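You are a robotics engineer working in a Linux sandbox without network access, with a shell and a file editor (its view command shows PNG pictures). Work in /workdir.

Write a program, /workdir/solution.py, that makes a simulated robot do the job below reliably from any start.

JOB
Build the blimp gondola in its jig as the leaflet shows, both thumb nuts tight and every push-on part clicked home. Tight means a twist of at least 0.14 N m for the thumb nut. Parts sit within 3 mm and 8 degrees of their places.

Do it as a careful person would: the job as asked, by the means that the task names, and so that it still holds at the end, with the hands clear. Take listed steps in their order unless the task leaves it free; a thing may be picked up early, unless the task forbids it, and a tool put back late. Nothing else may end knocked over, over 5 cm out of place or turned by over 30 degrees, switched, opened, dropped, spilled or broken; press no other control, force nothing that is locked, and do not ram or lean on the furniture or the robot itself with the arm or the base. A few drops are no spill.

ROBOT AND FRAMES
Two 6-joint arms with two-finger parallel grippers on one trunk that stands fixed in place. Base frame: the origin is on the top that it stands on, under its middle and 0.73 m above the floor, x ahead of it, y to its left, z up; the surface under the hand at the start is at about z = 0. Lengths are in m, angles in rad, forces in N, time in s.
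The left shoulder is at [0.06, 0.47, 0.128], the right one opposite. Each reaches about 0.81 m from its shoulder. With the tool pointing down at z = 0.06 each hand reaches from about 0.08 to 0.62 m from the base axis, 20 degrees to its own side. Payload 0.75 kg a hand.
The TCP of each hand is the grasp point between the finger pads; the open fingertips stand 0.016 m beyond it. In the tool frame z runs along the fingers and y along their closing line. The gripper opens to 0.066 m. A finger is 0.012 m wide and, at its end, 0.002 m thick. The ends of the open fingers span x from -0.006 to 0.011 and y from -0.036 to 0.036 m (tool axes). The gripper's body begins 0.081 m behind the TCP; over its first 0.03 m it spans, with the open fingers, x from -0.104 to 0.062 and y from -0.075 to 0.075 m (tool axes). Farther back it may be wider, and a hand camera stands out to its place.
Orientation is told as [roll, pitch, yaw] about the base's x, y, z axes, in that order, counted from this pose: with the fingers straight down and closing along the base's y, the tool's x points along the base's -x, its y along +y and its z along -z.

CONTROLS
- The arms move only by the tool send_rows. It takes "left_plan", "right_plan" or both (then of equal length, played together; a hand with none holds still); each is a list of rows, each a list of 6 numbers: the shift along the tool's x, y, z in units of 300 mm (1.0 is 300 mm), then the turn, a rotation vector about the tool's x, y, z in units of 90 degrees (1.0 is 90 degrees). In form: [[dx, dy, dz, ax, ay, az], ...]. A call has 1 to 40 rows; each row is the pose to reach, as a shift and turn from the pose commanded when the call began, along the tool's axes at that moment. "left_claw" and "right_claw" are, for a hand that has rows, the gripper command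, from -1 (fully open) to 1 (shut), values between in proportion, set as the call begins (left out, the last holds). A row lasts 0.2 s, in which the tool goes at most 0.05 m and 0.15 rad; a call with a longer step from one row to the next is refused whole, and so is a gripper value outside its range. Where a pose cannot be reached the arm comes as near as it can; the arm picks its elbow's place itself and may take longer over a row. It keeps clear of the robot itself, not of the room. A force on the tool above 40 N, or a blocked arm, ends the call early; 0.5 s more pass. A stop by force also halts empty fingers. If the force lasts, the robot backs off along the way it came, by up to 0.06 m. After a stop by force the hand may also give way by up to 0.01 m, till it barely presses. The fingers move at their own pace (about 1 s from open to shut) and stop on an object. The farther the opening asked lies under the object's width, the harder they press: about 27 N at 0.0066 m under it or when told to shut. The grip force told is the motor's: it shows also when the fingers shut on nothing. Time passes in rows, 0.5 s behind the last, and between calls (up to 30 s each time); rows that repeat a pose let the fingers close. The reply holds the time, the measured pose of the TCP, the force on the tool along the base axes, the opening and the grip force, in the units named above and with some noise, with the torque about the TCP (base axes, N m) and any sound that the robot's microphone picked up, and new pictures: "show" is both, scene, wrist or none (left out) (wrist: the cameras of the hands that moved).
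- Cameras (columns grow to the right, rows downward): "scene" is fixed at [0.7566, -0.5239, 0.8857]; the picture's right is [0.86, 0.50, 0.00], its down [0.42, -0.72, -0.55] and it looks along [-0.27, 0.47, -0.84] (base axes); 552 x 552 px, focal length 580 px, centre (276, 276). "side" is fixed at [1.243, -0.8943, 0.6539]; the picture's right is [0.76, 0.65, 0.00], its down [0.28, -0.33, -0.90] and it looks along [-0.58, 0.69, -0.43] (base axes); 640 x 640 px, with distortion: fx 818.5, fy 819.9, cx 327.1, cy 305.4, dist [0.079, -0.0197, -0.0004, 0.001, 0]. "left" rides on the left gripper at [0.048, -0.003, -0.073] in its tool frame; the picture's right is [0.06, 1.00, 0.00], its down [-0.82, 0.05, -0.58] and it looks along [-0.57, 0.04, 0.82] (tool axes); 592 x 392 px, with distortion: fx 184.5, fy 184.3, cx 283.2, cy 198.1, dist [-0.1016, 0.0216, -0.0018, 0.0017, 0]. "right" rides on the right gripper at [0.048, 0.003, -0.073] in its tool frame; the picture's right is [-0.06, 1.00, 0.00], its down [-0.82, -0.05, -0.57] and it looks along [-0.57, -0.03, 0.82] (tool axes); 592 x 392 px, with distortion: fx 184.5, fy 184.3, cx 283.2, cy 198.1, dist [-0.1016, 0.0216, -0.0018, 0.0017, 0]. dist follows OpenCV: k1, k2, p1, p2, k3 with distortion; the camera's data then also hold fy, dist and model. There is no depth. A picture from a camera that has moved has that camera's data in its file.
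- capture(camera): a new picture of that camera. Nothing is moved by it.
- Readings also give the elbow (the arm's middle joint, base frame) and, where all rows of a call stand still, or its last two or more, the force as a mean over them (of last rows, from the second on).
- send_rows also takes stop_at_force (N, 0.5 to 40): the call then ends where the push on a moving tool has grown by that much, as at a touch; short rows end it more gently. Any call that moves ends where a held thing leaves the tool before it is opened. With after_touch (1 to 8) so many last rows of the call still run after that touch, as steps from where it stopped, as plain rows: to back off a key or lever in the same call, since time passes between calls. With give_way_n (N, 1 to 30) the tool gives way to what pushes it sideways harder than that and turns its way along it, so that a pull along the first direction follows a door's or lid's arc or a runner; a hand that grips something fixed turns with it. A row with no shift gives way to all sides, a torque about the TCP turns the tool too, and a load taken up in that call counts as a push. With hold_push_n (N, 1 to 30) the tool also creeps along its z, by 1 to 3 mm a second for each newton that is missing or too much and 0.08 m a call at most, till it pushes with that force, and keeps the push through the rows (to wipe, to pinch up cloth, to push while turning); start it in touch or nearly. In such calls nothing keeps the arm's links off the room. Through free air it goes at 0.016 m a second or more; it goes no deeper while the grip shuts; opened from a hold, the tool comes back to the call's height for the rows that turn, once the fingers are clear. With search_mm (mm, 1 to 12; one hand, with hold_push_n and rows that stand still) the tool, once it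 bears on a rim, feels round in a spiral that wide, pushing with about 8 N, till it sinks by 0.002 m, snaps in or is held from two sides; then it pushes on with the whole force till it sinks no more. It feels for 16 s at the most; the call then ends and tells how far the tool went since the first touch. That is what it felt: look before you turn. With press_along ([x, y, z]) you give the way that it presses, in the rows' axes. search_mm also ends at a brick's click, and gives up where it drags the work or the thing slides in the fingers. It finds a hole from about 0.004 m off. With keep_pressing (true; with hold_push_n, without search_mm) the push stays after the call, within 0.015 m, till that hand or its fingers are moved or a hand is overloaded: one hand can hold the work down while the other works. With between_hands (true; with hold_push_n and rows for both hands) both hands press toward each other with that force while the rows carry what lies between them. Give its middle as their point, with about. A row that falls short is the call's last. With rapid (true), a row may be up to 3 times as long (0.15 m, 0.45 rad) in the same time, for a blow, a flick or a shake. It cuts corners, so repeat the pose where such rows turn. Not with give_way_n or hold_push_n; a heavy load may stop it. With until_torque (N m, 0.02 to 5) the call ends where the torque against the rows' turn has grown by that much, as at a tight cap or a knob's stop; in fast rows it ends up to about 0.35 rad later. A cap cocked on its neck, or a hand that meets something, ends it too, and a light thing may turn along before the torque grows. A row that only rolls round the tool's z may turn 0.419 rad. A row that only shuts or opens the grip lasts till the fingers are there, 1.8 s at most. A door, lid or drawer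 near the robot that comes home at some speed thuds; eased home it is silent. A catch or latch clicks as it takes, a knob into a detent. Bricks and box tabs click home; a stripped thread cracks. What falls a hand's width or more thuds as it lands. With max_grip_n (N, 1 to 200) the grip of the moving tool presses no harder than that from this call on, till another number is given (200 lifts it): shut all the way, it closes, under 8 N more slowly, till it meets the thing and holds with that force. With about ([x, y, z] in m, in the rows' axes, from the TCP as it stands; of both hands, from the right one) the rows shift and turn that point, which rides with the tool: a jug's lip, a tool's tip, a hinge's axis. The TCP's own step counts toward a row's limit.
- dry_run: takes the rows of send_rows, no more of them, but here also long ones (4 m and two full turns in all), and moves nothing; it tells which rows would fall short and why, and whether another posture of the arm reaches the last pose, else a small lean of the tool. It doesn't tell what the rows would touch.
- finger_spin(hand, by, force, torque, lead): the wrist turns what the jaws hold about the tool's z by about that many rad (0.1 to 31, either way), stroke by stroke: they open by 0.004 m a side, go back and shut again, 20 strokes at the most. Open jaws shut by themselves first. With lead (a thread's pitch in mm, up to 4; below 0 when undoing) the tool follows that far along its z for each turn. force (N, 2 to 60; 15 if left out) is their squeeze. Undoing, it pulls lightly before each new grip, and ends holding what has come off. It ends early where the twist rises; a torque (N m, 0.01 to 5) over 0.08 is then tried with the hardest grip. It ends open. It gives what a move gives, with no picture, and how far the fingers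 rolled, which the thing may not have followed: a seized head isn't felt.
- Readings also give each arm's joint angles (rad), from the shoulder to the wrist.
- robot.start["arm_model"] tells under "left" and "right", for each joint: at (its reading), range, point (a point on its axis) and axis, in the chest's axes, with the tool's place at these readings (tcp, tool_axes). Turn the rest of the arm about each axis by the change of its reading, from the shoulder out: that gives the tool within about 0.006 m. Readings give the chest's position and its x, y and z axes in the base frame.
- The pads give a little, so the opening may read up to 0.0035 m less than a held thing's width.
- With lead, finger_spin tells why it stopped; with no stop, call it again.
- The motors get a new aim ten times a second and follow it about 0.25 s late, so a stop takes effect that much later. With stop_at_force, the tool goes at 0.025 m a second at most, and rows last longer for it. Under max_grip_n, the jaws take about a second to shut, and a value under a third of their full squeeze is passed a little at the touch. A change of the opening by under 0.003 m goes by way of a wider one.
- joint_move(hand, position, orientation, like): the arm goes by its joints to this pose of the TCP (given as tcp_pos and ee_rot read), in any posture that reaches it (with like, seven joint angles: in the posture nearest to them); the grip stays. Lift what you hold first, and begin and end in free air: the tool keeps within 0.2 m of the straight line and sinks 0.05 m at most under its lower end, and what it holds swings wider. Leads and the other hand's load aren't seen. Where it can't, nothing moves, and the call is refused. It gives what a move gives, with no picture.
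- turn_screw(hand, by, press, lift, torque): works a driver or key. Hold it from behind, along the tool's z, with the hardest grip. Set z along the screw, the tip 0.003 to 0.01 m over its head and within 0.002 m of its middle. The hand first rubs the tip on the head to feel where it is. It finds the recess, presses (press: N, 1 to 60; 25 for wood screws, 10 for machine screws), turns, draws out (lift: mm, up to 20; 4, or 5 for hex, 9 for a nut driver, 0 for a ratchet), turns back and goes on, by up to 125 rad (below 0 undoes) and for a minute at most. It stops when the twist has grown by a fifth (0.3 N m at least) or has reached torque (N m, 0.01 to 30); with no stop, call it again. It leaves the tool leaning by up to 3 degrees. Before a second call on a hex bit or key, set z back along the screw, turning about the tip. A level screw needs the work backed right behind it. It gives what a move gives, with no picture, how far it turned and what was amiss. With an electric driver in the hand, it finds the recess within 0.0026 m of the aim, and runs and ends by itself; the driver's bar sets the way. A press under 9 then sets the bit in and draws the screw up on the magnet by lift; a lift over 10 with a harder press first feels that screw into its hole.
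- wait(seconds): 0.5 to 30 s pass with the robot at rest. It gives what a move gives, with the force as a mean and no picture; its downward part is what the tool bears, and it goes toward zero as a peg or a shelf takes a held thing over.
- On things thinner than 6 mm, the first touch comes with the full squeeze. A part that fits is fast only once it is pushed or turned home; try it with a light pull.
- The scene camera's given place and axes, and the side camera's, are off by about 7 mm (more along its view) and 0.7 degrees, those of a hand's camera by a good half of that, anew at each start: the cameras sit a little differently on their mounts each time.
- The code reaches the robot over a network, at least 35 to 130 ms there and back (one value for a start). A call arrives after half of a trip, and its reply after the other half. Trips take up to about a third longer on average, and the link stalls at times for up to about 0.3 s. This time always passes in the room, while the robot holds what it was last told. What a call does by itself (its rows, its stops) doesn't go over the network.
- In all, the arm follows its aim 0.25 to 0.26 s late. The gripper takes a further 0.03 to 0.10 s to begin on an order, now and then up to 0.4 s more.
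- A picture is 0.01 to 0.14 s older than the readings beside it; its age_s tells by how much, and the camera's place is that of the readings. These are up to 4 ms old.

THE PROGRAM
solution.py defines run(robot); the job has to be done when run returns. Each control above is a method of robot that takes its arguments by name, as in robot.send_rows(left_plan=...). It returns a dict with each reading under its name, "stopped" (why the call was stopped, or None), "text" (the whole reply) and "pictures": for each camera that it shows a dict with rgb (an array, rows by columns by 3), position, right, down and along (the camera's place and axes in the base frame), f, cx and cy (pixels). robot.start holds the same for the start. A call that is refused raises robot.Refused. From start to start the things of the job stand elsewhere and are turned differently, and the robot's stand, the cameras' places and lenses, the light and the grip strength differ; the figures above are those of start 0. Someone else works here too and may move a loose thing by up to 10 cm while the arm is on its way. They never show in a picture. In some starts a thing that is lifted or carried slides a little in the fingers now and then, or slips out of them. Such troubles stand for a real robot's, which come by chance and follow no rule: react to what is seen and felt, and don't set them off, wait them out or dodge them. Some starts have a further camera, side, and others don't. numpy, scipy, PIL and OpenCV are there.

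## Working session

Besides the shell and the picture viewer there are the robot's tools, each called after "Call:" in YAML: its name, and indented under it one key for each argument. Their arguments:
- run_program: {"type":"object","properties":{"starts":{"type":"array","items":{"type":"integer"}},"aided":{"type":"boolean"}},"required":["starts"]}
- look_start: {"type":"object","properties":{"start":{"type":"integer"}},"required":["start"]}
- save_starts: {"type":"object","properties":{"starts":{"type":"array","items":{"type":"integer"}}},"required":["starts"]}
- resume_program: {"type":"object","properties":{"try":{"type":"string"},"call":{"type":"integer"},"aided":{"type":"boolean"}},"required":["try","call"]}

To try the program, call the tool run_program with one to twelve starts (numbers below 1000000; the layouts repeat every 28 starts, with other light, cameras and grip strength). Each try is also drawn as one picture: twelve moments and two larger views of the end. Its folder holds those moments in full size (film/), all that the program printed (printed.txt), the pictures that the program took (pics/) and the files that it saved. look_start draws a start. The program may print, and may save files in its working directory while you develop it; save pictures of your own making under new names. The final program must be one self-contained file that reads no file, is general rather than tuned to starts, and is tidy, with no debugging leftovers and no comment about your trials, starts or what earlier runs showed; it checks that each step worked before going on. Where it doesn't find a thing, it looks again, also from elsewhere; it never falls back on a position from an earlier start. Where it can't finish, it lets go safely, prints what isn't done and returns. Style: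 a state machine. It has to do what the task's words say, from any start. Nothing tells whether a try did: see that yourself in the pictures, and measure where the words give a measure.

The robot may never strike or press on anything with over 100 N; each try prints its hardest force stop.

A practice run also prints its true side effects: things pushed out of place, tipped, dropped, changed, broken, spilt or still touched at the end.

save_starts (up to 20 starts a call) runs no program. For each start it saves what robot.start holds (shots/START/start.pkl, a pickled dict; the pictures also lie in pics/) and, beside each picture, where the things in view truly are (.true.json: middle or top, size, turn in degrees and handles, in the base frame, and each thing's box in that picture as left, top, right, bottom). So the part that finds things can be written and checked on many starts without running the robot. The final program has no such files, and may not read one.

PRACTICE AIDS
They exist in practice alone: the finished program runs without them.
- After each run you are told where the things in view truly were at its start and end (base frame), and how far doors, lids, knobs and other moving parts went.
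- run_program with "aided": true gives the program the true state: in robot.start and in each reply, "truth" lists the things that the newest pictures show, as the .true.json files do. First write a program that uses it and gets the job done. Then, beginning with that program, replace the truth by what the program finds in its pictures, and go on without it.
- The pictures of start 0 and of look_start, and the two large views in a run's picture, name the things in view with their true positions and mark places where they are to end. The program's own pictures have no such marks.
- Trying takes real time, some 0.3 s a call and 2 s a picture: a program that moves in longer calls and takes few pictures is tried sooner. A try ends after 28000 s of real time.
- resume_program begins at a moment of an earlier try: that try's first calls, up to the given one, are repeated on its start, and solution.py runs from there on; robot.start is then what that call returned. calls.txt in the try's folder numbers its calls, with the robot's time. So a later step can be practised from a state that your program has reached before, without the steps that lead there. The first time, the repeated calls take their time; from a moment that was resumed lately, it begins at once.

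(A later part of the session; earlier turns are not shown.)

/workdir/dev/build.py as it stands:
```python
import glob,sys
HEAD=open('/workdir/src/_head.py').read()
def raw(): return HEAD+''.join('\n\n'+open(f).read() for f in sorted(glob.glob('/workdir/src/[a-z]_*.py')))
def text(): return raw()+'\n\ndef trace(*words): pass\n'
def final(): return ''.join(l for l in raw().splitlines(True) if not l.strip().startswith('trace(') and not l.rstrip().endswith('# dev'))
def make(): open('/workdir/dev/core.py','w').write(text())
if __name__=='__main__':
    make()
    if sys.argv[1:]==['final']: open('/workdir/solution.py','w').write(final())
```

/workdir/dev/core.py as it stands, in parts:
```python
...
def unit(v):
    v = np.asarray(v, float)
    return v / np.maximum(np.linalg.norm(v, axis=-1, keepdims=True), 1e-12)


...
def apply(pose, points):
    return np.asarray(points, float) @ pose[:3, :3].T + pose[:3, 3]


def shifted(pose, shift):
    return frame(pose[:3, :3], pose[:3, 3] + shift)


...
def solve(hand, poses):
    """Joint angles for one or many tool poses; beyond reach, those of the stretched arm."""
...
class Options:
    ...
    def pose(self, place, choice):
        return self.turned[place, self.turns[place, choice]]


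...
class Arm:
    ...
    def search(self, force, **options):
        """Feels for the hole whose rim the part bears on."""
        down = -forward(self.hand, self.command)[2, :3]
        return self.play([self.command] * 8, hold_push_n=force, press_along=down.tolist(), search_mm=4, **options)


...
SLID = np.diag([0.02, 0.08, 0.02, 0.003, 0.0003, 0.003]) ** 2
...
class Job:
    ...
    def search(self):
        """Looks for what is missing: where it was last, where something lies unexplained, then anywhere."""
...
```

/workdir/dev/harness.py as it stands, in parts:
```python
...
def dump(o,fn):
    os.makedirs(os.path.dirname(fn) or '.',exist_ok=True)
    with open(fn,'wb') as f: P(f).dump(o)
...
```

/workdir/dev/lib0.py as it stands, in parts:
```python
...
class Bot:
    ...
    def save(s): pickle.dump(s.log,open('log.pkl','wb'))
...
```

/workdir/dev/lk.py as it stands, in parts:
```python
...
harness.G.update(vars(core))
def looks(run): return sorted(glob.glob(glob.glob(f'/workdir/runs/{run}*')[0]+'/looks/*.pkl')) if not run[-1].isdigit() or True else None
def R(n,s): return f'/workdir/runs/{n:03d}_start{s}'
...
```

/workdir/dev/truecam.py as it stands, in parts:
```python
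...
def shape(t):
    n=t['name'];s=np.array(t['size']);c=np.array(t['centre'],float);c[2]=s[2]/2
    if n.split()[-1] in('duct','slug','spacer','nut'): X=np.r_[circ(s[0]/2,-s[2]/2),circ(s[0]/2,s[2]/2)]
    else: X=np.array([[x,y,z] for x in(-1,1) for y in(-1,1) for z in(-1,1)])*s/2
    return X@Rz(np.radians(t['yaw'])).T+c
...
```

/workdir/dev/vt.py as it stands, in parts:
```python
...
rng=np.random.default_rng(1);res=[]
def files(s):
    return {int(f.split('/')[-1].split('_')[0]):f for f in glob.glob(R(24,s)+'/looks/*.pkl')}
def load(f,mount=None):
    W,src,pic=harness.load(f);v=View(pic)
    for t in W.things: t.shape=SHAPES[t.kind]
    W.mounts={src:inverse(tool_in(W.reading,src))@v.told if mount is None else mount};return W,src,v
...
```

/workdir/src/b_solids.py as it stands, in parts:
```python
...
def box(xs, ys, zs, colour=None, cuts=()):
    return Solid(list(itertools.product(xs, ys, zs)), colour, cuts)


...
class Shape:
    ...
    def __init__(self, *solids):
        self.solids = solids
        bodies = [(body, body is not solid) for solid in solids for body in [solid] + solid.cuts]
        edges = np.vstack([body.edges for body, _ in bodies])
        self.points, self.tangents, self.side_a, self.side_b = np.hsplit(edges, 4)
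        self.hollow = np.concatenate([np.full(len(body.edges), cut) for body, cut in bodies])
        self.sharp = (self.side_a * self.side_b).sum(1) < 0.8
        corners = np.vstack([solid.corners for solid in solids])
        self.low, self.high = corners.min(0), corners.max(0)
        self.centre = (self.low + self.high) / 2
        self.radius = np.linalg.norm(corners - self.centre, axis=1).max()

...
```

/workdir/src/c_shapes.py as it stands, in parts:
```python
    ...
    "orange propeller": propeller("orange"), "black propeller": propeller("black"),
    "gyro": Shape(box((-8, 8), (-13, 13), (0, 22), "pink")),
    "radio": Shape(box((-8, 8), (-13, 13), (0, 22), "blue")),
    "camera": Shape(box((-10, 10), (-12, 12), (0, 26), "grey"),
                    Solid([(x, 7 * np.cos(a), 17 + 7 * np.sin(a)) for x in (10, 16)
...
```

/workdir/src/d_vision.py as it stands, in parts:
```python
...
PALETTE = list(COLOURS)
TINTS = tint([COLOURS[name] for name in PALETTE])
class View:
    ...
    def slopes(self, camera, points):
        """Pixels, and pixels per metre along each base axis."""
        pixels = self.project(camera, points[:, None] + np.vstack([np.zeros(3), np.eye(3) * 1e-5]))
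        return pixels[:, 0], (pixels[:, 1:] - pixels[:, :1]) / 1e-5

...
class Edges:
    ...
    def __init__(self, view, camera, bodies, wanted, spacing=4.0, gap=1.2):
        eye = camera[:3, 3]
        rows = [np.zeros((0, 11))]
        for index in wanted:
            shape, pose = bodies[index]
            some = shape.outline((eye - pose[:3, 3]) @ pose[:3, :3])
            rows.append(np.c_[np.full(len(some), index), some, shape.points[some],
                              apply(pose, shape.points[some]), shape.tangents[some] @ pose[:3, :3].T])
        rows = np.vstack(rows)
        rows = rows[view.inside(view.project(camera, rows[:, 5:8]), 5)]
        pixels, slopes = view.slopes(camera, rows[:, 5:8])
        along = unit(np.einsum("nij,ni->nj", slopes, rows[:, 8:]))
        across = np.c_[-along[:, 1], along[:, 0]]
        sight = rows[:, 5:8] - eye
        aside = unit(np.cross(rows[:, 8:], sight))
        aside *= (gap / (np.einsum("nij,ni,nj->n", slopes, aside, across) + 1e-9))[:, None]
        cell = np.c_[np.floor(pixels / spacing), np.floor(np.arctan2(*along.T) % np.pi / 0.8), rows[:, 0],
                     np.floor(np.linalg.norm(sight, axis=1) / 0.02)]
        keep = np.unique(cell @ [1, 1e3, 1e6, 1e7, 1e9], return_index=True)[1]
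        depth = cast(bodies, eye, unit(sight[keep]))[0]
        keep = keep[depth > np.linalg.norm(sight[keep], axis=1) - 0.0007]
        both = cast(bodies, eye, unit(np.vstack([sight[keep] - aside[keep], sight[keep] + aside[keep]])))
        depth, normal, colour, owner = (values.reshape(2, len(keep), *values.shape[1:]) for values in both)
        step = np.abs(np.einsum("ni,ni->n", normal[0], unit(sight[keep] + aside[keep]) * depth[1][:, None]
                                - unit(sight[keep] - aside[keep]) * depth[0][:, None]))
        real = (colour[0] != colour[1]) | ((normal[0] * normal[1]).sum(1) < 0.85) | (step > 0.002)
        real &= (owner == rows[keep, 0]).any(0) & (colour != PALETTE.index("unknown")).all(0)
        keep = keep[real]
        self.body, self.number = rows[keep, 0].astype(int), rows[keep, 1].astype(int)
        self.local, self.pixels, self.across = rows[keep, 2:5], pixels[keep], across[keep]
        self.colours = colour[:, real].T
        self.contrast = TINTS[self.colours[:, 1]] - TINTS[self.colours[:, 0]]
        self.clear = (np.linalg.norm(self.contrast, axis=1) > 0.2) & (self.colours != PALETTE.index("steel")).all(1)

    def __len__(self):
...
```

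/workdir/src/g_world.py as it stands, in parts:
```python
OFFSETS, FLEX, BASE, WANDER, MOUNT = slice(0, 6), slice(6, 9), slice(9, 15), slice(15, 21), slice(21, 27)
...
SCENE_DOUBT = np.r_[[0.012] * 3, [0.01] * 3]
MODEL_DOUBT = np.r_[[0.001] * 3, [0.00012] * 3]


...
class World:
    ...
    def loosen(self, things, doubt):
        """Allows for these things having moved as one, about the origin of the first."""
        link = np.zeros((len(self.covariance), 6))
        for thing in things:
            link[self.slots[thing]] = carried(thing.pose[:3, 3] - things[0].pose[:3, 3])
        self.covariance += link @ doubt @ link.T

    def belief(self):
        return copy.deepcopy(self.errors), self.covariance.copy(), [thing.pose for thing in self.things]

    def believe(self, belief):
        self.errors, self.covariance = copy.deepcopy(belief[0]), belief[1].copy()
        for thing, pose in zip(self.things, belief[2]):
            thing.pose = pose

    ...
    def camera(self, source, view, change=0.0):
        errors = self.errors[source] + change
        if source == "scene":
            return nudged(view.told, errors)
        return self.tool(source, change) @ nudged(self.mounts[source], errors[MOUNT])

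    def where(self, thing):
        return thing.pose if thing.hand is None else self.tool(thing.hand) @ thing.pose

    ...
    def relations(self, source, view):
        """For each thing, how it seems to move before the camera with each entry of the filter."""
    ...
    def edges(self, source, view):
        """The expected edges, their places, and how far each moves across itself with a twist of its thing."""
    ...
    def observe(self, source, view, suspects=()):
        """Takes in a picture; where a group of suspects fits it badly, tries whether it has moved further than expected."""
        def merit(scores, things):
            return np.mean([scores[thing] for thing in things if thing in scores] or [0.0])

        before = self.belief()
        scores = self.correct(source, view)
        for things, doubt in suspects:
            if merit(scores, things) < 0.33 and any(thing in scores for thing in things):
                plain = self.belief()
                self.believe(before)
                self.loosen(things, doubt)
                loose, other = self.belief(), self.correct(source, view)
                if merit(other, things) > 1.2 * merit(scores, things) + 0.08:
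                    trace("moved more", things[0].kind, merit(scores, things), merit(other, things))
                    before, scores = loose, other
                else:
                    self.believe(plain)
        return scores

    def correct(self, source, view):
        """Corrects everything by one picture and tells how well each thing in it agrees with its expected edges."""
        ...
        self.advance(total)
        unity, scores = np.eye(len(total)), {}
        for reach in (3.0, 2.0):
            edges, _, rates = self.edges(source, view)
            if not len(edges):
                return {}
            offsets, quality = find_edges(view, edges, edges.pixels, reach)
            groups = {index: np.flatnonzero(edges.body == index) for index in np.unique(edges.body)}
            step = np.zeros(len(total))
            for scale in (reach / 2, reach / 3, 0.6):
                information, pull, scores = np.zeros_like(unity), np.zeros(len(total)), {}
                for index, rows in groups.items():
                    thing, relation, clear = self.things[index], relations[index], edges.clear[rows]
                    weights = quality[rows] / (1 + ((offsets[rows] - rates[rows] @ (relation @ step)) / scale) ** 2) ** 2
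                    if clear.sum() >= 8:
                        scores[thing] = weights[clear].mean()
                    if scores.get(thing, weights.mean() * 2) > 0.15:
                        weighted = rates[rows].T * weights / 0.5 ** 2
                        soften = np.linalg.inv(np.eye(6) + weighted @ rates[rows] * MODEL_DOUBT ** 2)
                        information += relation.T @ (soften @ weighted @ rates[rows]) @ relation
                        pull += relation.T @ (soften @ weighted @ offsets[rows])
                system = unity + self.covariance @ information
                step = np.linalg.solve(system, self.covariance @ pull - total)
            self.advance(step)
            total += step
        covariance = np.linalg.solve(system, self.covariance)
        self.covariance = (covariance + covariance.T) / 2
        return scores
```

```bash
cd /workdir; python3 - <<'E'
p='/workdir/src/d_vision.py';s=open(p).read()
s=s.replace("""        rows = [np.zeros((0, 11))]
""","""        rows = [np.zeros((0, 14))]
""")
s=s.replace("""            rows.append(np.c_[np.full(len(some), index), some, shape.points[some],
                              apply(pose, shape.points[some]), shape.tangents[some] @ pose[:3, :3].T])""","""            rows.append(np.c_[np.full(len(some), index), some, shape.points[some], apply(pose, shape.points[some]),
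                              shape.tangents[some] @ pose[:3, :3].T, shape.outward[some] @ pose[:3, :3].T])""")
s=s.replace("rows[:, 8:])","rows[:, 8:11])").replace("rows[:, 8:], sight","rows[:, 8:11], sight")
s=s.replace("""        self.colours = colour[:, real].T
        self.contrast = TINTS[self.colours[:, 1]] - TINTS[self.colours[:, 0]]
        self.clear = (np.linalg.norm(self.contrast, axis=1) > 0.2) & (self.colours != PALETTE.index("steel")).all(1)
""","""        self.swell = (unit(aside[keep]) * rows[keep, 11:]).sum(1)
        self.colours = colour[:, real].T
        self.contrast = TINTS[self.colours[:, 1]] - TINTS[self.colours[:, 0]]
        self.clear = np.where((self.colours == PALETTE.index("steel")).any(1), np.linalg.norm(self.contrast[:, 1:], axis=1) > 0.7,
                              np.linalg.norm(self.contrast, axis=1) > 0.2)
""")
open(p,'w').write(s)
p='/workdir/src/b_solids.py';s=open(p).read()
s=s.replace("""        self.sharp = (self""","""        self.outward = unit(self.side_a + self.side_b) * ~self.hollow[:, None]
        self.sharp = (self""")
open(p,'w').write(s)
p='/workdir/src/g_world.py';s=open(p).read()
s=s.replace("""MODEL_DOUBT = np.r_[[0.001] * 3, [0.00012] * 3]
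""","""# What one picture may show amiss: a small twist of a thing, and an outline that is swollen by part of a pixel.
MODEL_DOUBT = np.r_[[0.001] * 3, [0.00012] * 3, 0.4]
""")
old=s[s.index("            step = np.zeros(len(total))\n"):s.index("                system = unity")]
new='''            step, swells, slopes = np.zeros(len(total)), np.zeros(len(self.things)), np.c_[rates, edges.swell]
            for scale in (reach / 2, reach / 3, 0.6):
                information, pull, scores, support = np.zeros_like(unity), np.zeros(len(total)), {}, {}
                for index, rows in groups.items():
                    thing, relation, clear = self.things[index], relations[index], edges.clear[rows]
                    rest = offsets[rows] - rates[rows] @ (relation @ step)
                    weights = quality[rows] / (1 + ((rest - swells[index] * edges.swell[rows]) / scale) ** 2) ** 2
                    support[thing] = weights.sum(), len(rows)
                    if clear.sum() >= 8:
                        scores[thing] = weights[clear].mean()
                    if scores.get(thing, weights.mean() * 2) > 0.15:
                        weighted = slopes[rows].T * weights / 0.5 ** 2
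                        weighted = np.linalg.solve(np.eye(7) + weighted @ slopes[rows] * MODEL_DOUBT ** 2, weighted)
                        swells[index] = MODEL_DOUBT[6] ** 2 * weighted[6] @ rest
                        information += relation.T @ (weighted[:6] @ rates[rows]) @ relation
                        pull += relation.T @ (weighted[:6] @ offsets[rows])
'''
s=s.replace(old,new).replace("        return scores\n\n    def correct","        return scores\n\n    def correct")
s=s.replace("""        self.covariance = (covariance + covariance.T) / 2
""","""        self.covariance = (covariance + covariance.T) / 2
        self.support = support  # dev
""")
open(p,'w').write(s)
p='/workdir/src/c_shapes.py';s=open(p).read()
s=s.replace('box((-8, 8), (-13, 13), (0, 22)','box((-7.9, 7.9), (-12.9, 12.9), (0.1, 21.9)').replace('box((-10, 10), (-12, 12), (0, 26), "grey")','box((-9.9, 9.9), (-11.9, 11.9), (0.1, 25.9), "grey")')
open(p,'w').write(s)
E
cd dev; export OMP_NUM_THREADS=1 OPENBLAS_NUM_THREADS=1; python3 build.py; cat > vt2.py <<'E'
exec(open('vt.py').read().split('for s in map')[0])
def both(W,src,v,t,truth):
    b=W.belief();out=[]
    for loose in(0,1):
        W.believe(b)
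        if loose: W.loosen([t],SLID)
        sc=W.correct(src,v);out.append((sc.get(t,0),*W.support.get(t,(0,1)),np.linalg.norm((t.pose-truth)[:3,3])*1e3))
    return out
for s in map(int,sys.argv[2:]):
    L=open(R(24,s)+'/log.txt').read();F=files(s);seen=collections.Counter()
    for c in map(int,re.findall(r'\[(\d+) \d+s\] in hand change',L)):
        c2=min([k for k in F if k>c],default=None)
        if c2 is None or (s,c2) in((37,25),(31,198)): continue
        W,src,v=load(F[c]);t=next(t for t in W.things if t.hand);seen[t.kind]+=1
        if seen[t.kind]>1: continue
        p0=t.pose;b=W.belief();res.append((s,c,t.kind,'first',both(W,src,v,t,p0)));W.believe(b);W.correct(src,v);p1=t.pose
        for slide in (0,1):
            W2,src2,v2=load(F[c2]);t2=next((t for t in W2.things if t.hand),None)
            if t2 is None or src2!=src: break
            old=W2.camera(src,v2);W2.mounts=W.mounts;W2.errors[src][MOUNT]=W.errors[src][MOUNT]
            new=W2.camera(src,v2);W2.errors[src][WANDER][3:]+=(old-new)[:3,3]
            a=rng.uniform(-1.4,1.4);t2.pose=shifted(p1,slide*.005*np.array([np.sin(a),0,np.cos(a)]))
            res.append((s,c2,t.kind,['second','slid'][slide],both(W2,src,v2,t2,p1),a))
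pickle.dump(res,open(f'/tmp/vt_{sys.argv[1]}.pkl','wb'))
E
cat > vr2.py <<'E'
from sv import *
R=sum((pickle.load(open(f'/tmp/vt_{a}.pkl','rb')) for a in 'ab'),[])
def gain(r): a,b=r[4];return (b[1]-a[1])/np.sqrt((a[2]+b[2])/2)
for k in sorted({r[2] for r in R}):
    print(k)
    for c in('first','second','slid'): print('  ',c,' '.join('%.1f(%.1f/%.1f)'%(gain(r),r[4][0][3],r[4][1][3]) for r in R if r[2]==k and r[3]==c))
for th in(.3,.45,.6,.8):
    print(th,[(c,round(np.mean(d),2),int((d>1.5).sum()),int((d>2.5).sum())) for c in('first','second','slid') for d in [np.array([r[4][int(gain(r)>th)][3] for r in R if r[3]==c])]])
E
time (python3 vt2.py a 28 29 30 31 32 & python3 vt2.py b 33 35 37 46 49; wait); python3 vr2.py
```

```text
battery
   first 0.2(2.5/2.8) 0.2(0.9/0.9) 0.2(0.7/0.9) 0.0(0.4/0.4) 0.2(1.9/2.5) 0.3(1.2/4.2) 0.3(0.2/0.3) -0.3(0.9/1.2) 0.4(1.0/2.0) 0.3(0.5/0.8)
   second 0.0(0.2/0.3) 1.1(0.3/0.7) 0.7(0.3/0.6) -0.0(0.2/0.4) 0.1(0.3/0.5) -0.0(0.1/0.2) -0.0(0.4/0.4) 0.1(0.1/0.2) 0.3(0.5/1.3) 0.3(0.5/0.7)
   slid 4.6(5.0/0.4) 5.3(5.0/0.7) 4.1(5.0/0.6) 4.9(5.0/0.6) 3.9(5.0/0.6) 3.7(5.0/0.2) 2.7(4.0/0.3) 4.6(4.9/0.2) 2.0(4.8/1.1) 4.4(5.0/0.7)
black propeller
   first -0.0(0.9/1.3) 0.9(0.5/1.2) -0.1(0.3/0.9) 0.5(1.2/1.7) 0.0(1.6/2.0) 0.0(0.0/0.0)
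   second 0.2(0.2/0.7) 0.7(0.3/1.1) 0.2(0.3/1.3) 0.4(0.5/2.5) 0.7(0.3/1.0) 0.4(0.9/1.4)
   slid 1.8(5.0/1.3) 3.0(5.0/1.0) 0.9(4.8/1.2) 0.8(4.5/1.0) 0.4(5.1/2.4) 0.2(5.2/4.4)
board
   first -0.4(0.8/1.3) 0.6(0.8/1.0) 0.0(1.1/1.3) 0.1(0.9/1.0) 0.4(0.9/1.0) 0.1(0.5/0.6) 0.2(1.4/1.5) 0.4(3.7/4.1) 0.4(1.3/1.5) -0.0(0.8/0.9)
   second 0.2(0.2/0.3) 0.3(0.2/0.2) 0.1(0.4/0.5) 0.1(0.1/0.1) 0.5(0.2/0.2) -0.0(0.1/0.1) 0.0(0.1/0.1) 0.0(0.2/0.2) -0.0(0.1/0.1) 0.3(0.2/0.3)
   slid 1.6(4.2/0.3) 3.7(1.9/0.2) 3.6(5.0/0.5) 4.2(2.6/0.1) 8.0(5.0/0.2) 3.7(3.2/0.1) 6.0(5.0/0.1) 6.5(4.9/0.2) 4.0(5.0/0.2) 7.5(5.0/0.3)
boom
   first 0.0(0.7/1.0) 0.5(0.4/2.6) -0.0(1.1/1.2) 5.5(0.0/5.5) 0.1(0.4/0.5) 0.1(0.7/0.8) 0.2(1.1/1.4) 0.1(0.8/1.0) 0.1(0.9/1.1) 0.2(0.6/1.1)
   second 0.1(0.1/0.4) 0.5(0.2/0.4) 0.1(0.1/0.3) 0.3(0.3/0.5) 0.1(0.2/0.3) 0.5(0.4/0.5) 0.1(0.4/0.4) 0.7(0.2/3.5) 0.2(0.3/0.7) 0.1(0.6/0.6)
   slid 5.2(5.0/0.6) 1.8(4.5/2.6) 2.9(5.0/0.4) 0.2(4.3/2.7) 4.1(5.0/2.5) 6.9(5.0/0.6) 5.4(5.0/2.7) 2.2(5.1/3.5) 1.1(3.7/1.6) 5.9(4.8/2.4)
camera
   first 0.5(0.8/1.0) 0.5(0.9/1.2) 0.1(0.4/0.5) 0.0(1.4/1.8) 0.1(0.4/0.9) 0.2(0.6/0.8) 0.4(1.0/1.3) 0.1(0.5/0.6)
   second 0.5(0.3/0.3) 0.2(0.3/0.7) -0.1(0.2/0.4) 0.0(0.3/0.9) 0.6(0.3/0.6) 0.1(0.1/0.7) 0.2(0.2/0.9) 0.3(0.3/0.6)
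   slid 1.5(4.3/0.7) 3.7(5.0/0.5) 2.2(4.8/0.2) 1.3(5.3/0.6) 2.1(4.9/0.3) 4.1(5.0/1.4) 3.5(5.0/0.3) 3.1(5.0/0.5)
duct
   first 0.5(1.0/1.1) 0.6(0.7/0.8) 0.2(0.5/0.5) 0.7(1.2/1.5) 0.1(1.0/1.4) 0.6(1.0/1.2)
   second 0.1(0.2/0.2) -0.0(0.1/0.1) 0.0(0.2/0.2) 0.1(0.2/0.3) 0.3(0.5/1.1) 0.2(0.3/0.5)
   slid 4.4(5.0/0.2) 4.5(5.0/0.2) 4.8(5.0/0.3) 4.4(5.0/0.2) 4.0(5.0/1.1) 4.4(5.0/0.4)
fin
   first 0.3(0.8/1.4) 0.2(0.8/1.4) 0.7(0.6/1.6) 0.3(0.6/1.4) -0.5(0.6/1.2) 0.4(1.3/1.6) 0.1(0.6/0.9) 0.2(0.9/1.4) 0.6(0.4/1.8)
   second 0.1(0.3/0.8) 0.2(0.1/2.1) 0.4(0.1/1.5) -0.0(0.3/1.4) 0.4(0.3/0.5) 0.2(0.3/0.7) 0.5(0.3/0.5) -0.5(0.1/1.0) 0.2(0.2/1.2)
   slid 0.5(5.0/0.9) 0.6(4.9/4.4) 1.8(5.0/0.8) 0.5(4.8/4.0) 1.5(5.0/1.0) 0.4(5.2/4.5) 1.6(4.9/1.0) 1.3(5.0/3.5) 1.0(4.9/2.0)
green pod
   first -0.1(0.8/2.3) 0.1(1.0/0.7) 0.4(0.8/0.9) -0.2(2.0/2.8) 0.4(1.7/2.2) 0.2(1.0/0.8) 0.6(1.8/2.7)
   second 0.0(0.3/0.4) 0.0(0.2/1.6) 0.2(0.2/0.4) 0.0(0.1/0.2) -0.3(0.1/0.2) 0.3(0.8/1.2) 0.2(0.2/0.3)
   slid 2.7(5.0/0.5) 2.5(5.0/2.5) 1.4(4.8/0.3) 0.8(4.9/1.9) 0.1(4.9/4.3) 2.2(5.0/0.8) 1.9(4.8/0.4)
gyro
   first 0.2(0.7/1.0) 0.4(0.6/0.9) 0.1(0.6/0.6) 0.3(0.9/1.1) 0.2(0.6/0.7) 0.1(1.1/1.1) 0.6(0.9/1.2) 0.1(0.6/0.9)
   second 0.1(0.3/1.1) 0.1(0.3/1.0) 0.0(0.2/0.2) 0.1(0.1/0.9) 0.2(0.1/1.7) 0.1(0.3/0.8) 0.1(0.2/1.1) 0.3(0.3/1.4)
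   slid 3.5(5.0/0.3) 3.4(5.0/1.4) 4.0(5.0/0.9) 2.1(4.1/0.9) 1.9(4.2/0.1) 2.6(5.2/0.9) 3.1(5.0/1.0) 0.6(4.5/3.1)
hull
   first 0.2(0.5/0.7) 0.1(1.1/1.4) 0.1(1.0/1.2) -0.0(0.8/0.9) 0.1(0.7/1.2) 0.0(0.2/0.2) -0.1(0.3/0.5) -0.3(0.6/1.4) 0.1(0.3/0.4) 0.5(1.0/1.3)
   second 0.3(0.2/0.2) 0.5(0.3/0.4) -0.0(0.1/0.0) 0.0(0.1/0.1) 0.1(0.2/0.5) 0.2(0.1/0.2) 0.0(0.1/0.1) 0.1(0.2/0.2) 0.1(0.1/0.1) 0.2(0.2/0.3)
   slid 7.3(5.0/0.2) 6.8(5.1/0.4) 6.1(4.9/0.0) 6.6(5.0/0.1) 5.6(5.2/0.4) 6.0(5.0/0.2) 7.8(5.1/0.2) 0.6(4.7/2.4) 6.8(5.0/0.1) -0.0(5.1/5.1)
nut
   first 0.1(2.3/2.4) 0.1(0.4/1.2) 0.5(0.4/0.9) 0.3(0.8/1.2) 0.3(0.4/0.5) 0.2(0.4/0.6) 0.2(0.6/0.9) 0.0(0.7/1.2) 0.3(0.9/2.5) 0.3(0.2/0.9)
   second 0.4(0.2/1.1) 0.2(0.3/0.6) 0.1(0.2/1.0) 0.1(0.2/0.5) 0.2(0.1/0.4) 0.0(0.1/0.2) 0.4(1.0/1.3) 0.2(0.2/0.5) 0.2(0.2/0.3) 0.1(0.1/0.1)
   slid 2.0(5.0/0.6) 1.1(4.1/1.0) 2.1(5.0/1.0) 0.9(4.2/0.7) 1.1(4.1/1.2) 2.4(5.0/0.2) 2.3(5.0/1.2) 2.9(5.0/0.9) 2.2(5.0/1.2) 0.7(4.6/1.4)
orange propeller
   first 0.2(1.6/2.6) 0.8(0.8/2.8) -0.0(0.3/1.1) 0.4(0.6/1.6) 0.4(0.5/2.7) 0.4(0.7/0.8)
   second 0.1(0.1/1.1) 0.8(0.4/2.8) 0.6(0.5/2.1) 0.6(0.6/2.3) 0.4(0.6/2.6) 0.2(0.1/0.2)
   slid 1.4(4.9/4.2) 2.8(5.0/2.4) 0.5(4.6/3.1) 1.3(5.0/3.2) 2.6(5.0/1.9) 1.6(4.6/2.1)
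radio
   first 0.1(0.2/0.4) 0.2(0.9/2.0) 0.1(0.3/0.5) 0.3(0.9/1.1) 0.2(0.6/0.7) 0.1(1.1/1.1) 0.4(0.7/1.0) 0.4(1.0/2.1)
   second 0.0(0.2/0.3) 0.1(0.2/0.6) 0.2(0.2/0.8) -0.0(0.1/0.6) -0.2(0.1/0.5) 0.3(0.2/0.4) 0.1(0.3/0.3) 0.0(0.4/1.6)
   slid 1.2(4.4/0.7) 2.4(5.0/1.0) 2.5(4.3/0.3) 0.4(4.3/0.9) 1.9(5.0/0.9) 2.1(5.0/0.7) 1.4(4.8/1.0) 3.3(5.0/2.8)
red pod
   first 0.0(0.8/1.1) -0.1(0.9/0.9) 0.8(0.8/1.1) 0.5(1.0/2.0) 0.2(0.3/1.0) 0.3(0.7/2.5)
   second 0.2(0.2/0.9) -0.0(0.1/0.1) 0.2(0.3/1.1) -0.0(0.7/1.6) 0.0(0.1/0.6) 0.4(0.2/1.4)
   slid 1.6(5.2/0.3) -0.0(5.0/5.0) 1.6(5.0/0.4) 1.1(5.0/1.8) 0.0(5.0/5.0) 0.9(5.0/2.1)
slug
   first 0.4(0.7/1.8) 0.5(0.9/2.2) 0.2(0.3/1.1) 0.1(0.2/4.3) 0.7(0.9/2.9) -0.2(0.6/1.5) 0.5(0.9/2.0) 0.3(0.6/0.9) 0.4(1.7/1.4) 0.5(1.0/1.9)
   second 0.9(0.7/2.4) 0.2(0.2/1.1) -0.0(0.2/0.2) 0.4(0.6/1.3) 0.1(0.3/0.7) -0.1(0.1/0.1) 0.0(0.1/0.7) 0.2(0.1/0.3) 0.6(0.2/1.4) 0.4(0.2/0.4)
   slid 1.1(4.5/2.0) 1.1(4.8/1.4) 0.6(5.0/2.3) 0.2(5.1/5.0) 0.9(5.1/2.8) -0.0(5.1/6.0) 1.4(4.6/0.3) 1.0(4.6/2.2) 2.2(4.9/1.4) 1.1(4.6/0.5)
spacer
   first 0.3(0.4/0.9) 0.2(0.4/0.9) 0.4(2.2/2.4) 0.7(1.0/1.4) 0.2(1.8/1.9) 0.1(0.8/1.2) 0.1(0.8/0.9) 0.2(1.1/1.8) 0.1(0.5/0.9) 0.6(1.0/2.0)
   second 0.1(0.3/1.1) -0.0(0.1/0.2) -0.1(0.2/0.8) 0.1(0.2/0.8) -0.1(0.2/0.7) 0.1(0.1/0.4) 0.0(0.0/0.1) -0.1(0.1/0.3) 0.2(0.1/0.4) 0.4(0.2/0.7)
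   slid 1.5(4.4/0.7) 2.9(5.0/1.0) 0.6(4.5/2.5) 2.2(5.0/0.2) 2.7(5.0/1.2) 0.8(4.4/0.7) 3.1(5.0/0.2) 2.5(4.9/0.7) 3.6(5.0/0.5) 1.9(4.5/0.3)
0.3 [('first', np.float64(1.13), 32, 8), ('second', np.float64(0.44), 7, 3), ('slid', np.float64(1.33), 38, 23)]
0.45 [('first', np.float64(1.02), 25, 6), ('second', np.float64(0.36), 5, 2), ('slid', np.float64(1.38), 39, 25)]
0.6 [('first', np.float64(0.94), 17, 5), ('second', np.float64(0.34), 4, 2), ('slid', np.float64(1.44), 40, 26)]
0.8 [('first', np.float64(0.9), 14, 3), ('second', np.float64(0.28), 2, 1), ('slid', np.float64(1.55), 41, 31)]
real	1m22.608s
user	2m20.648s
sys	0m1.012s
```

```bash
cd /workdir/dev; export OMP_NUM_THREADS=1 OPENBLAS_NUM_THREADS=1; sed -n '/=== plan gyro/,/=== plan radio/p' ../runs/024_start35/log.txt | grep -v send_rows | cut -c1-150 | sed -n '12,200p' | grep -v "pressed\|nearer" | head -50; cat > x.py <<'E'
from lk import *
import re
L=open(R(24,35)+'/log.txt').read();c0=int(re.search(r'\[(\d+) \d+s\] === plan gyro',L).group(1))
F={int(f.split('/')[-1].split('_')[0]):f for f in glob.glob(R(24,35)+'/looks/*.pkl')}
T=[]
for c in sorted(k for k in F if k>c0)[4:16]:
    W,src,pic=harness.load(F[c]);im=cv2.resize(pic['rgb'][60:300,163:403],None,fx=1.6,fy=1.6,interpolation=cv2.INTER_CUBIC);cv2.putText(im,str(c),(5,20),0,.6,(255,255,0),2);T.append(im)
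save('v/a.png',T,4)
E
python3 x.py
```

```text
[453 1140s] > insert
[454 1142s]   look left jump 0.01deg 0.4mm nut:0.36 gyro:0.46 fin:0.38 board:0.38 nut:0.46 hull:0.58 jig:0.50 black p:0.23 slug:0.54
[454 1142s] near [-1.23  0.45 13.22]
[458 1146s] entering [0.21 0.05 5.67]
[459 1148s] press [0.11 0.15 5.27]
[459 1148s] > seat
[460 1150s] down [ 0.32 -0.04  5.27]
[468 1171s]   look left jump 0.06deg 0.2mm nut:0.42 gyro:0.60 fin:0.44 board:0.35 nut:0.50 hull:0.53 jig:0.44 boom:0.32 black p:0.27
[468 1171s] seen [0.22 1.22 2.28]
[468 1171s] > insert
[469 1172s]   look left jump 0.04deg 0.3mm gyro:0.45 nut:0.44 fin:0.46 board:0.30 nut:0.51 hull:0.56 jig:0.52 black p:0.19 slug:0.80
[469 1172s] near [-0.05 -0.89 14.28]
[473 1178s] entering [-0.08 -0.41  3.39]
[473 1178s] > seat
[474 1179s] down [ 0.67 -1.64  3.29]
[482 1200s]   look left jump 0.03deg 0.3mm nut:0.46 gyro:0.71 fin:0.49 board:0.32 nut:0.47 hull:0.68 jig:0.55 black p:0.28 slug:0.76
[482 1200s] seen [-7.24 -2.62 -2.52]
[482 1200s] > insert
[483 1202s]   look left jump 0.03deg 0.2mm gyro:0.50 nut:0.47 board:0.32 fin:0.46 nut:0.54 hull:0.60 jig:0.60 boom:0.12 black p:0.21
[483 1202s] near [ 0.19 -0.93 12.88]
[486 1205s] entering [ 1.9  -0.84  6.4 ]
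[487 1207s] press [0.48 0.58 2.41]
[487 1207s] > seat
[488 1208s] down [ 1.41 -0.52  0.89]
[496 1230s]   look left jump 0.01deg 0.2mm nut:0.38 gyro:0.72 fin:0.40 board:0.38 nut:0.52 hull:0.60 jig:0.52 black p:0.24 slug:0.71
[496 1230s] seen [ 3.27  0.78 -6.77]
[496 1230s] > release
[499 1235s]   look left jump 0.03deg 0.3mm nut:0.03 gyro:0.03 board:0.00 fin:0.01 nut:0.02 hull:0.01 boom:0.03 jig:0.45 black p:0.30
[499 1235s] released [-0.  0.  0.] 0.028832821591308087
[499 1235s] > next_step
[499 1235s] > choose
[499 1235s] === plan radio radio 0.2 left (0, 0, 10, 0) 8 [593.94 278.51] [476.37  59.75] True
```

View /workdir/dev/v/a.png

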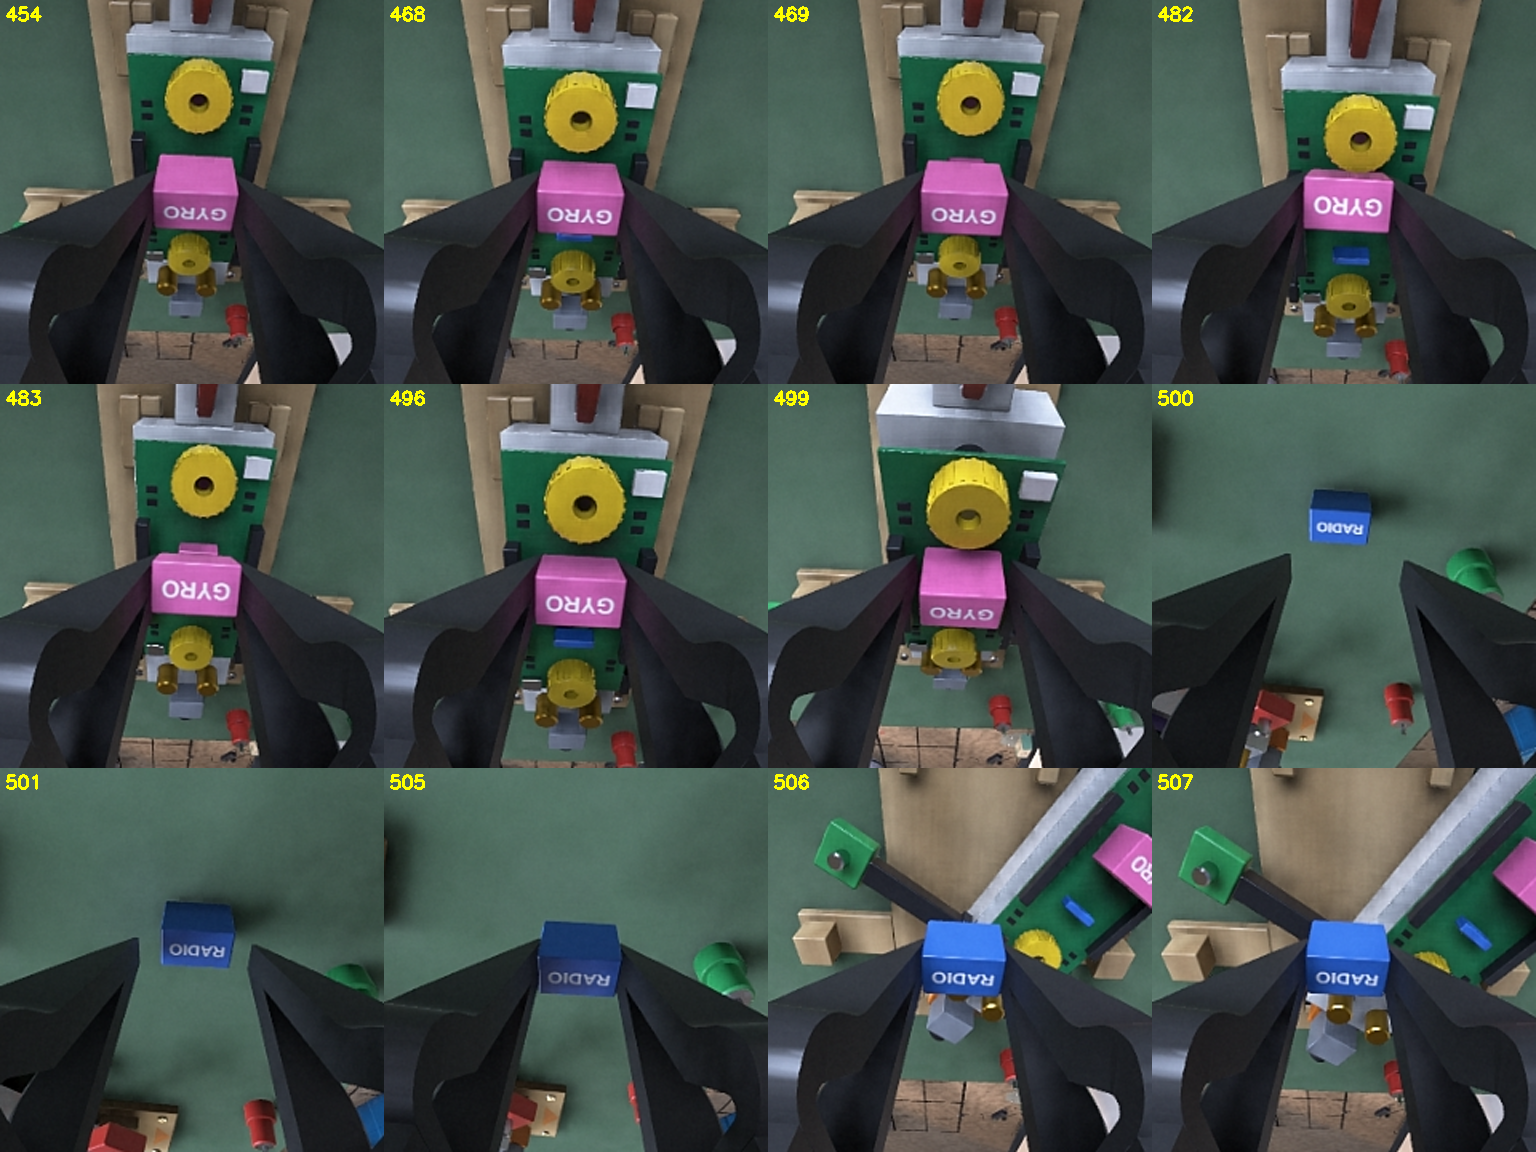

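```bash
cd /workdir; ls dev/v | head -80; ls pics | head; ls runs/004_start0 runs/004_start0/pics runs/003_start2 runs/003_start2/pics 2>/dev/null | head -70
```

```text
a.png
a0.png
a5.png
b.png
d0.png
d1.png
d10.png
d11.png
d12.png
d13.png
d14.png
d15.png
d16.png
d17.png
d18.png
d19.png
d2.png
d20.png
d21.png
d22.png
d23.png
d24.png
d25.png
d26.png
d27.png
d3.png
d4.png
d5.png
d6.png
d7.png
d8.png
d9.png
leaf0.png
leaf1.png
leaf2.png
scene0.png
scene12.png
scene18.png
scene24.png
scene6.png
runs/003_start2:
pics

runs/003_start2/pics:
000_left.json
000_left.png
000_right.json
000_right.png
000_scene.json
000_scene.png
000_side.json
000_side.png

runs/004_start0:
calls.txt
film
film.png
log.pkl
pics
printed.txt
solution.py

runs/004_start0/pics:
000_left.json
000_left.png
000_right.json
000_right.png
000_scene.json
000_scene.png
000_side.json
000_side.png
```

```bash
cd /workdir; ls; ls dev src; wc -l src/*
```

```text
dev
pics
runs
shots
solution.py
src
start0
dev:
__pycache__
ba.bak
ba.pkl
ba.py
boot1.py
boot2.py
build.py
core.py
crops.py
eb.py
ffit.pkl
ffit.py
fr.py
geo.py
harness.py
kfit.py
kfit2.py
kin_left.pkl
kin_right.pkl
lay.pkl
leafposes.pkl
lg.sh
lib0.py
lk.py
mk.py
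mklay.py
mont.py
o1.txt
o2.txt
ov.py
pl.py
planleaf.py
plansurvey.py
plansurvey2.py
prof.py
survey.pkl
survey2.pkl
sv.py
t.py
t1.py
t2.py
t3.py
t4.py
t5.py
t6.py
t7.py
t8.py
t9.py
tail.py
tl.py
tmap.py
tp.py
truecam.py
ts.py
tw.py
v
vr.py
vr2.py
vt.py
vt2.py
x.py
x_elbow.py

src:
_head.py
a_geometry.py
b_solids.py
c_shapes.py
d_vision.py
e_kinematics.py
f_finding.py
g_world.py
h_space.py
i_planning.py
j_arm.py
k_stock.py
m_job.py
    12 src/_head.py
    83 src/a_geometry.py
    89 src/b_solids.py
    81 src/c_shapes.py
   164 src/d_vision.py
    67 src/e_kinematics.py
   204 src/f_finding.py
   270 src/g_world.py
    84 src/h_space.py
   151 src/i_planning.py
   171 src/j_arm.py
    94 src/k_stock.py
   433 src/m_job.py
  1903 total
```

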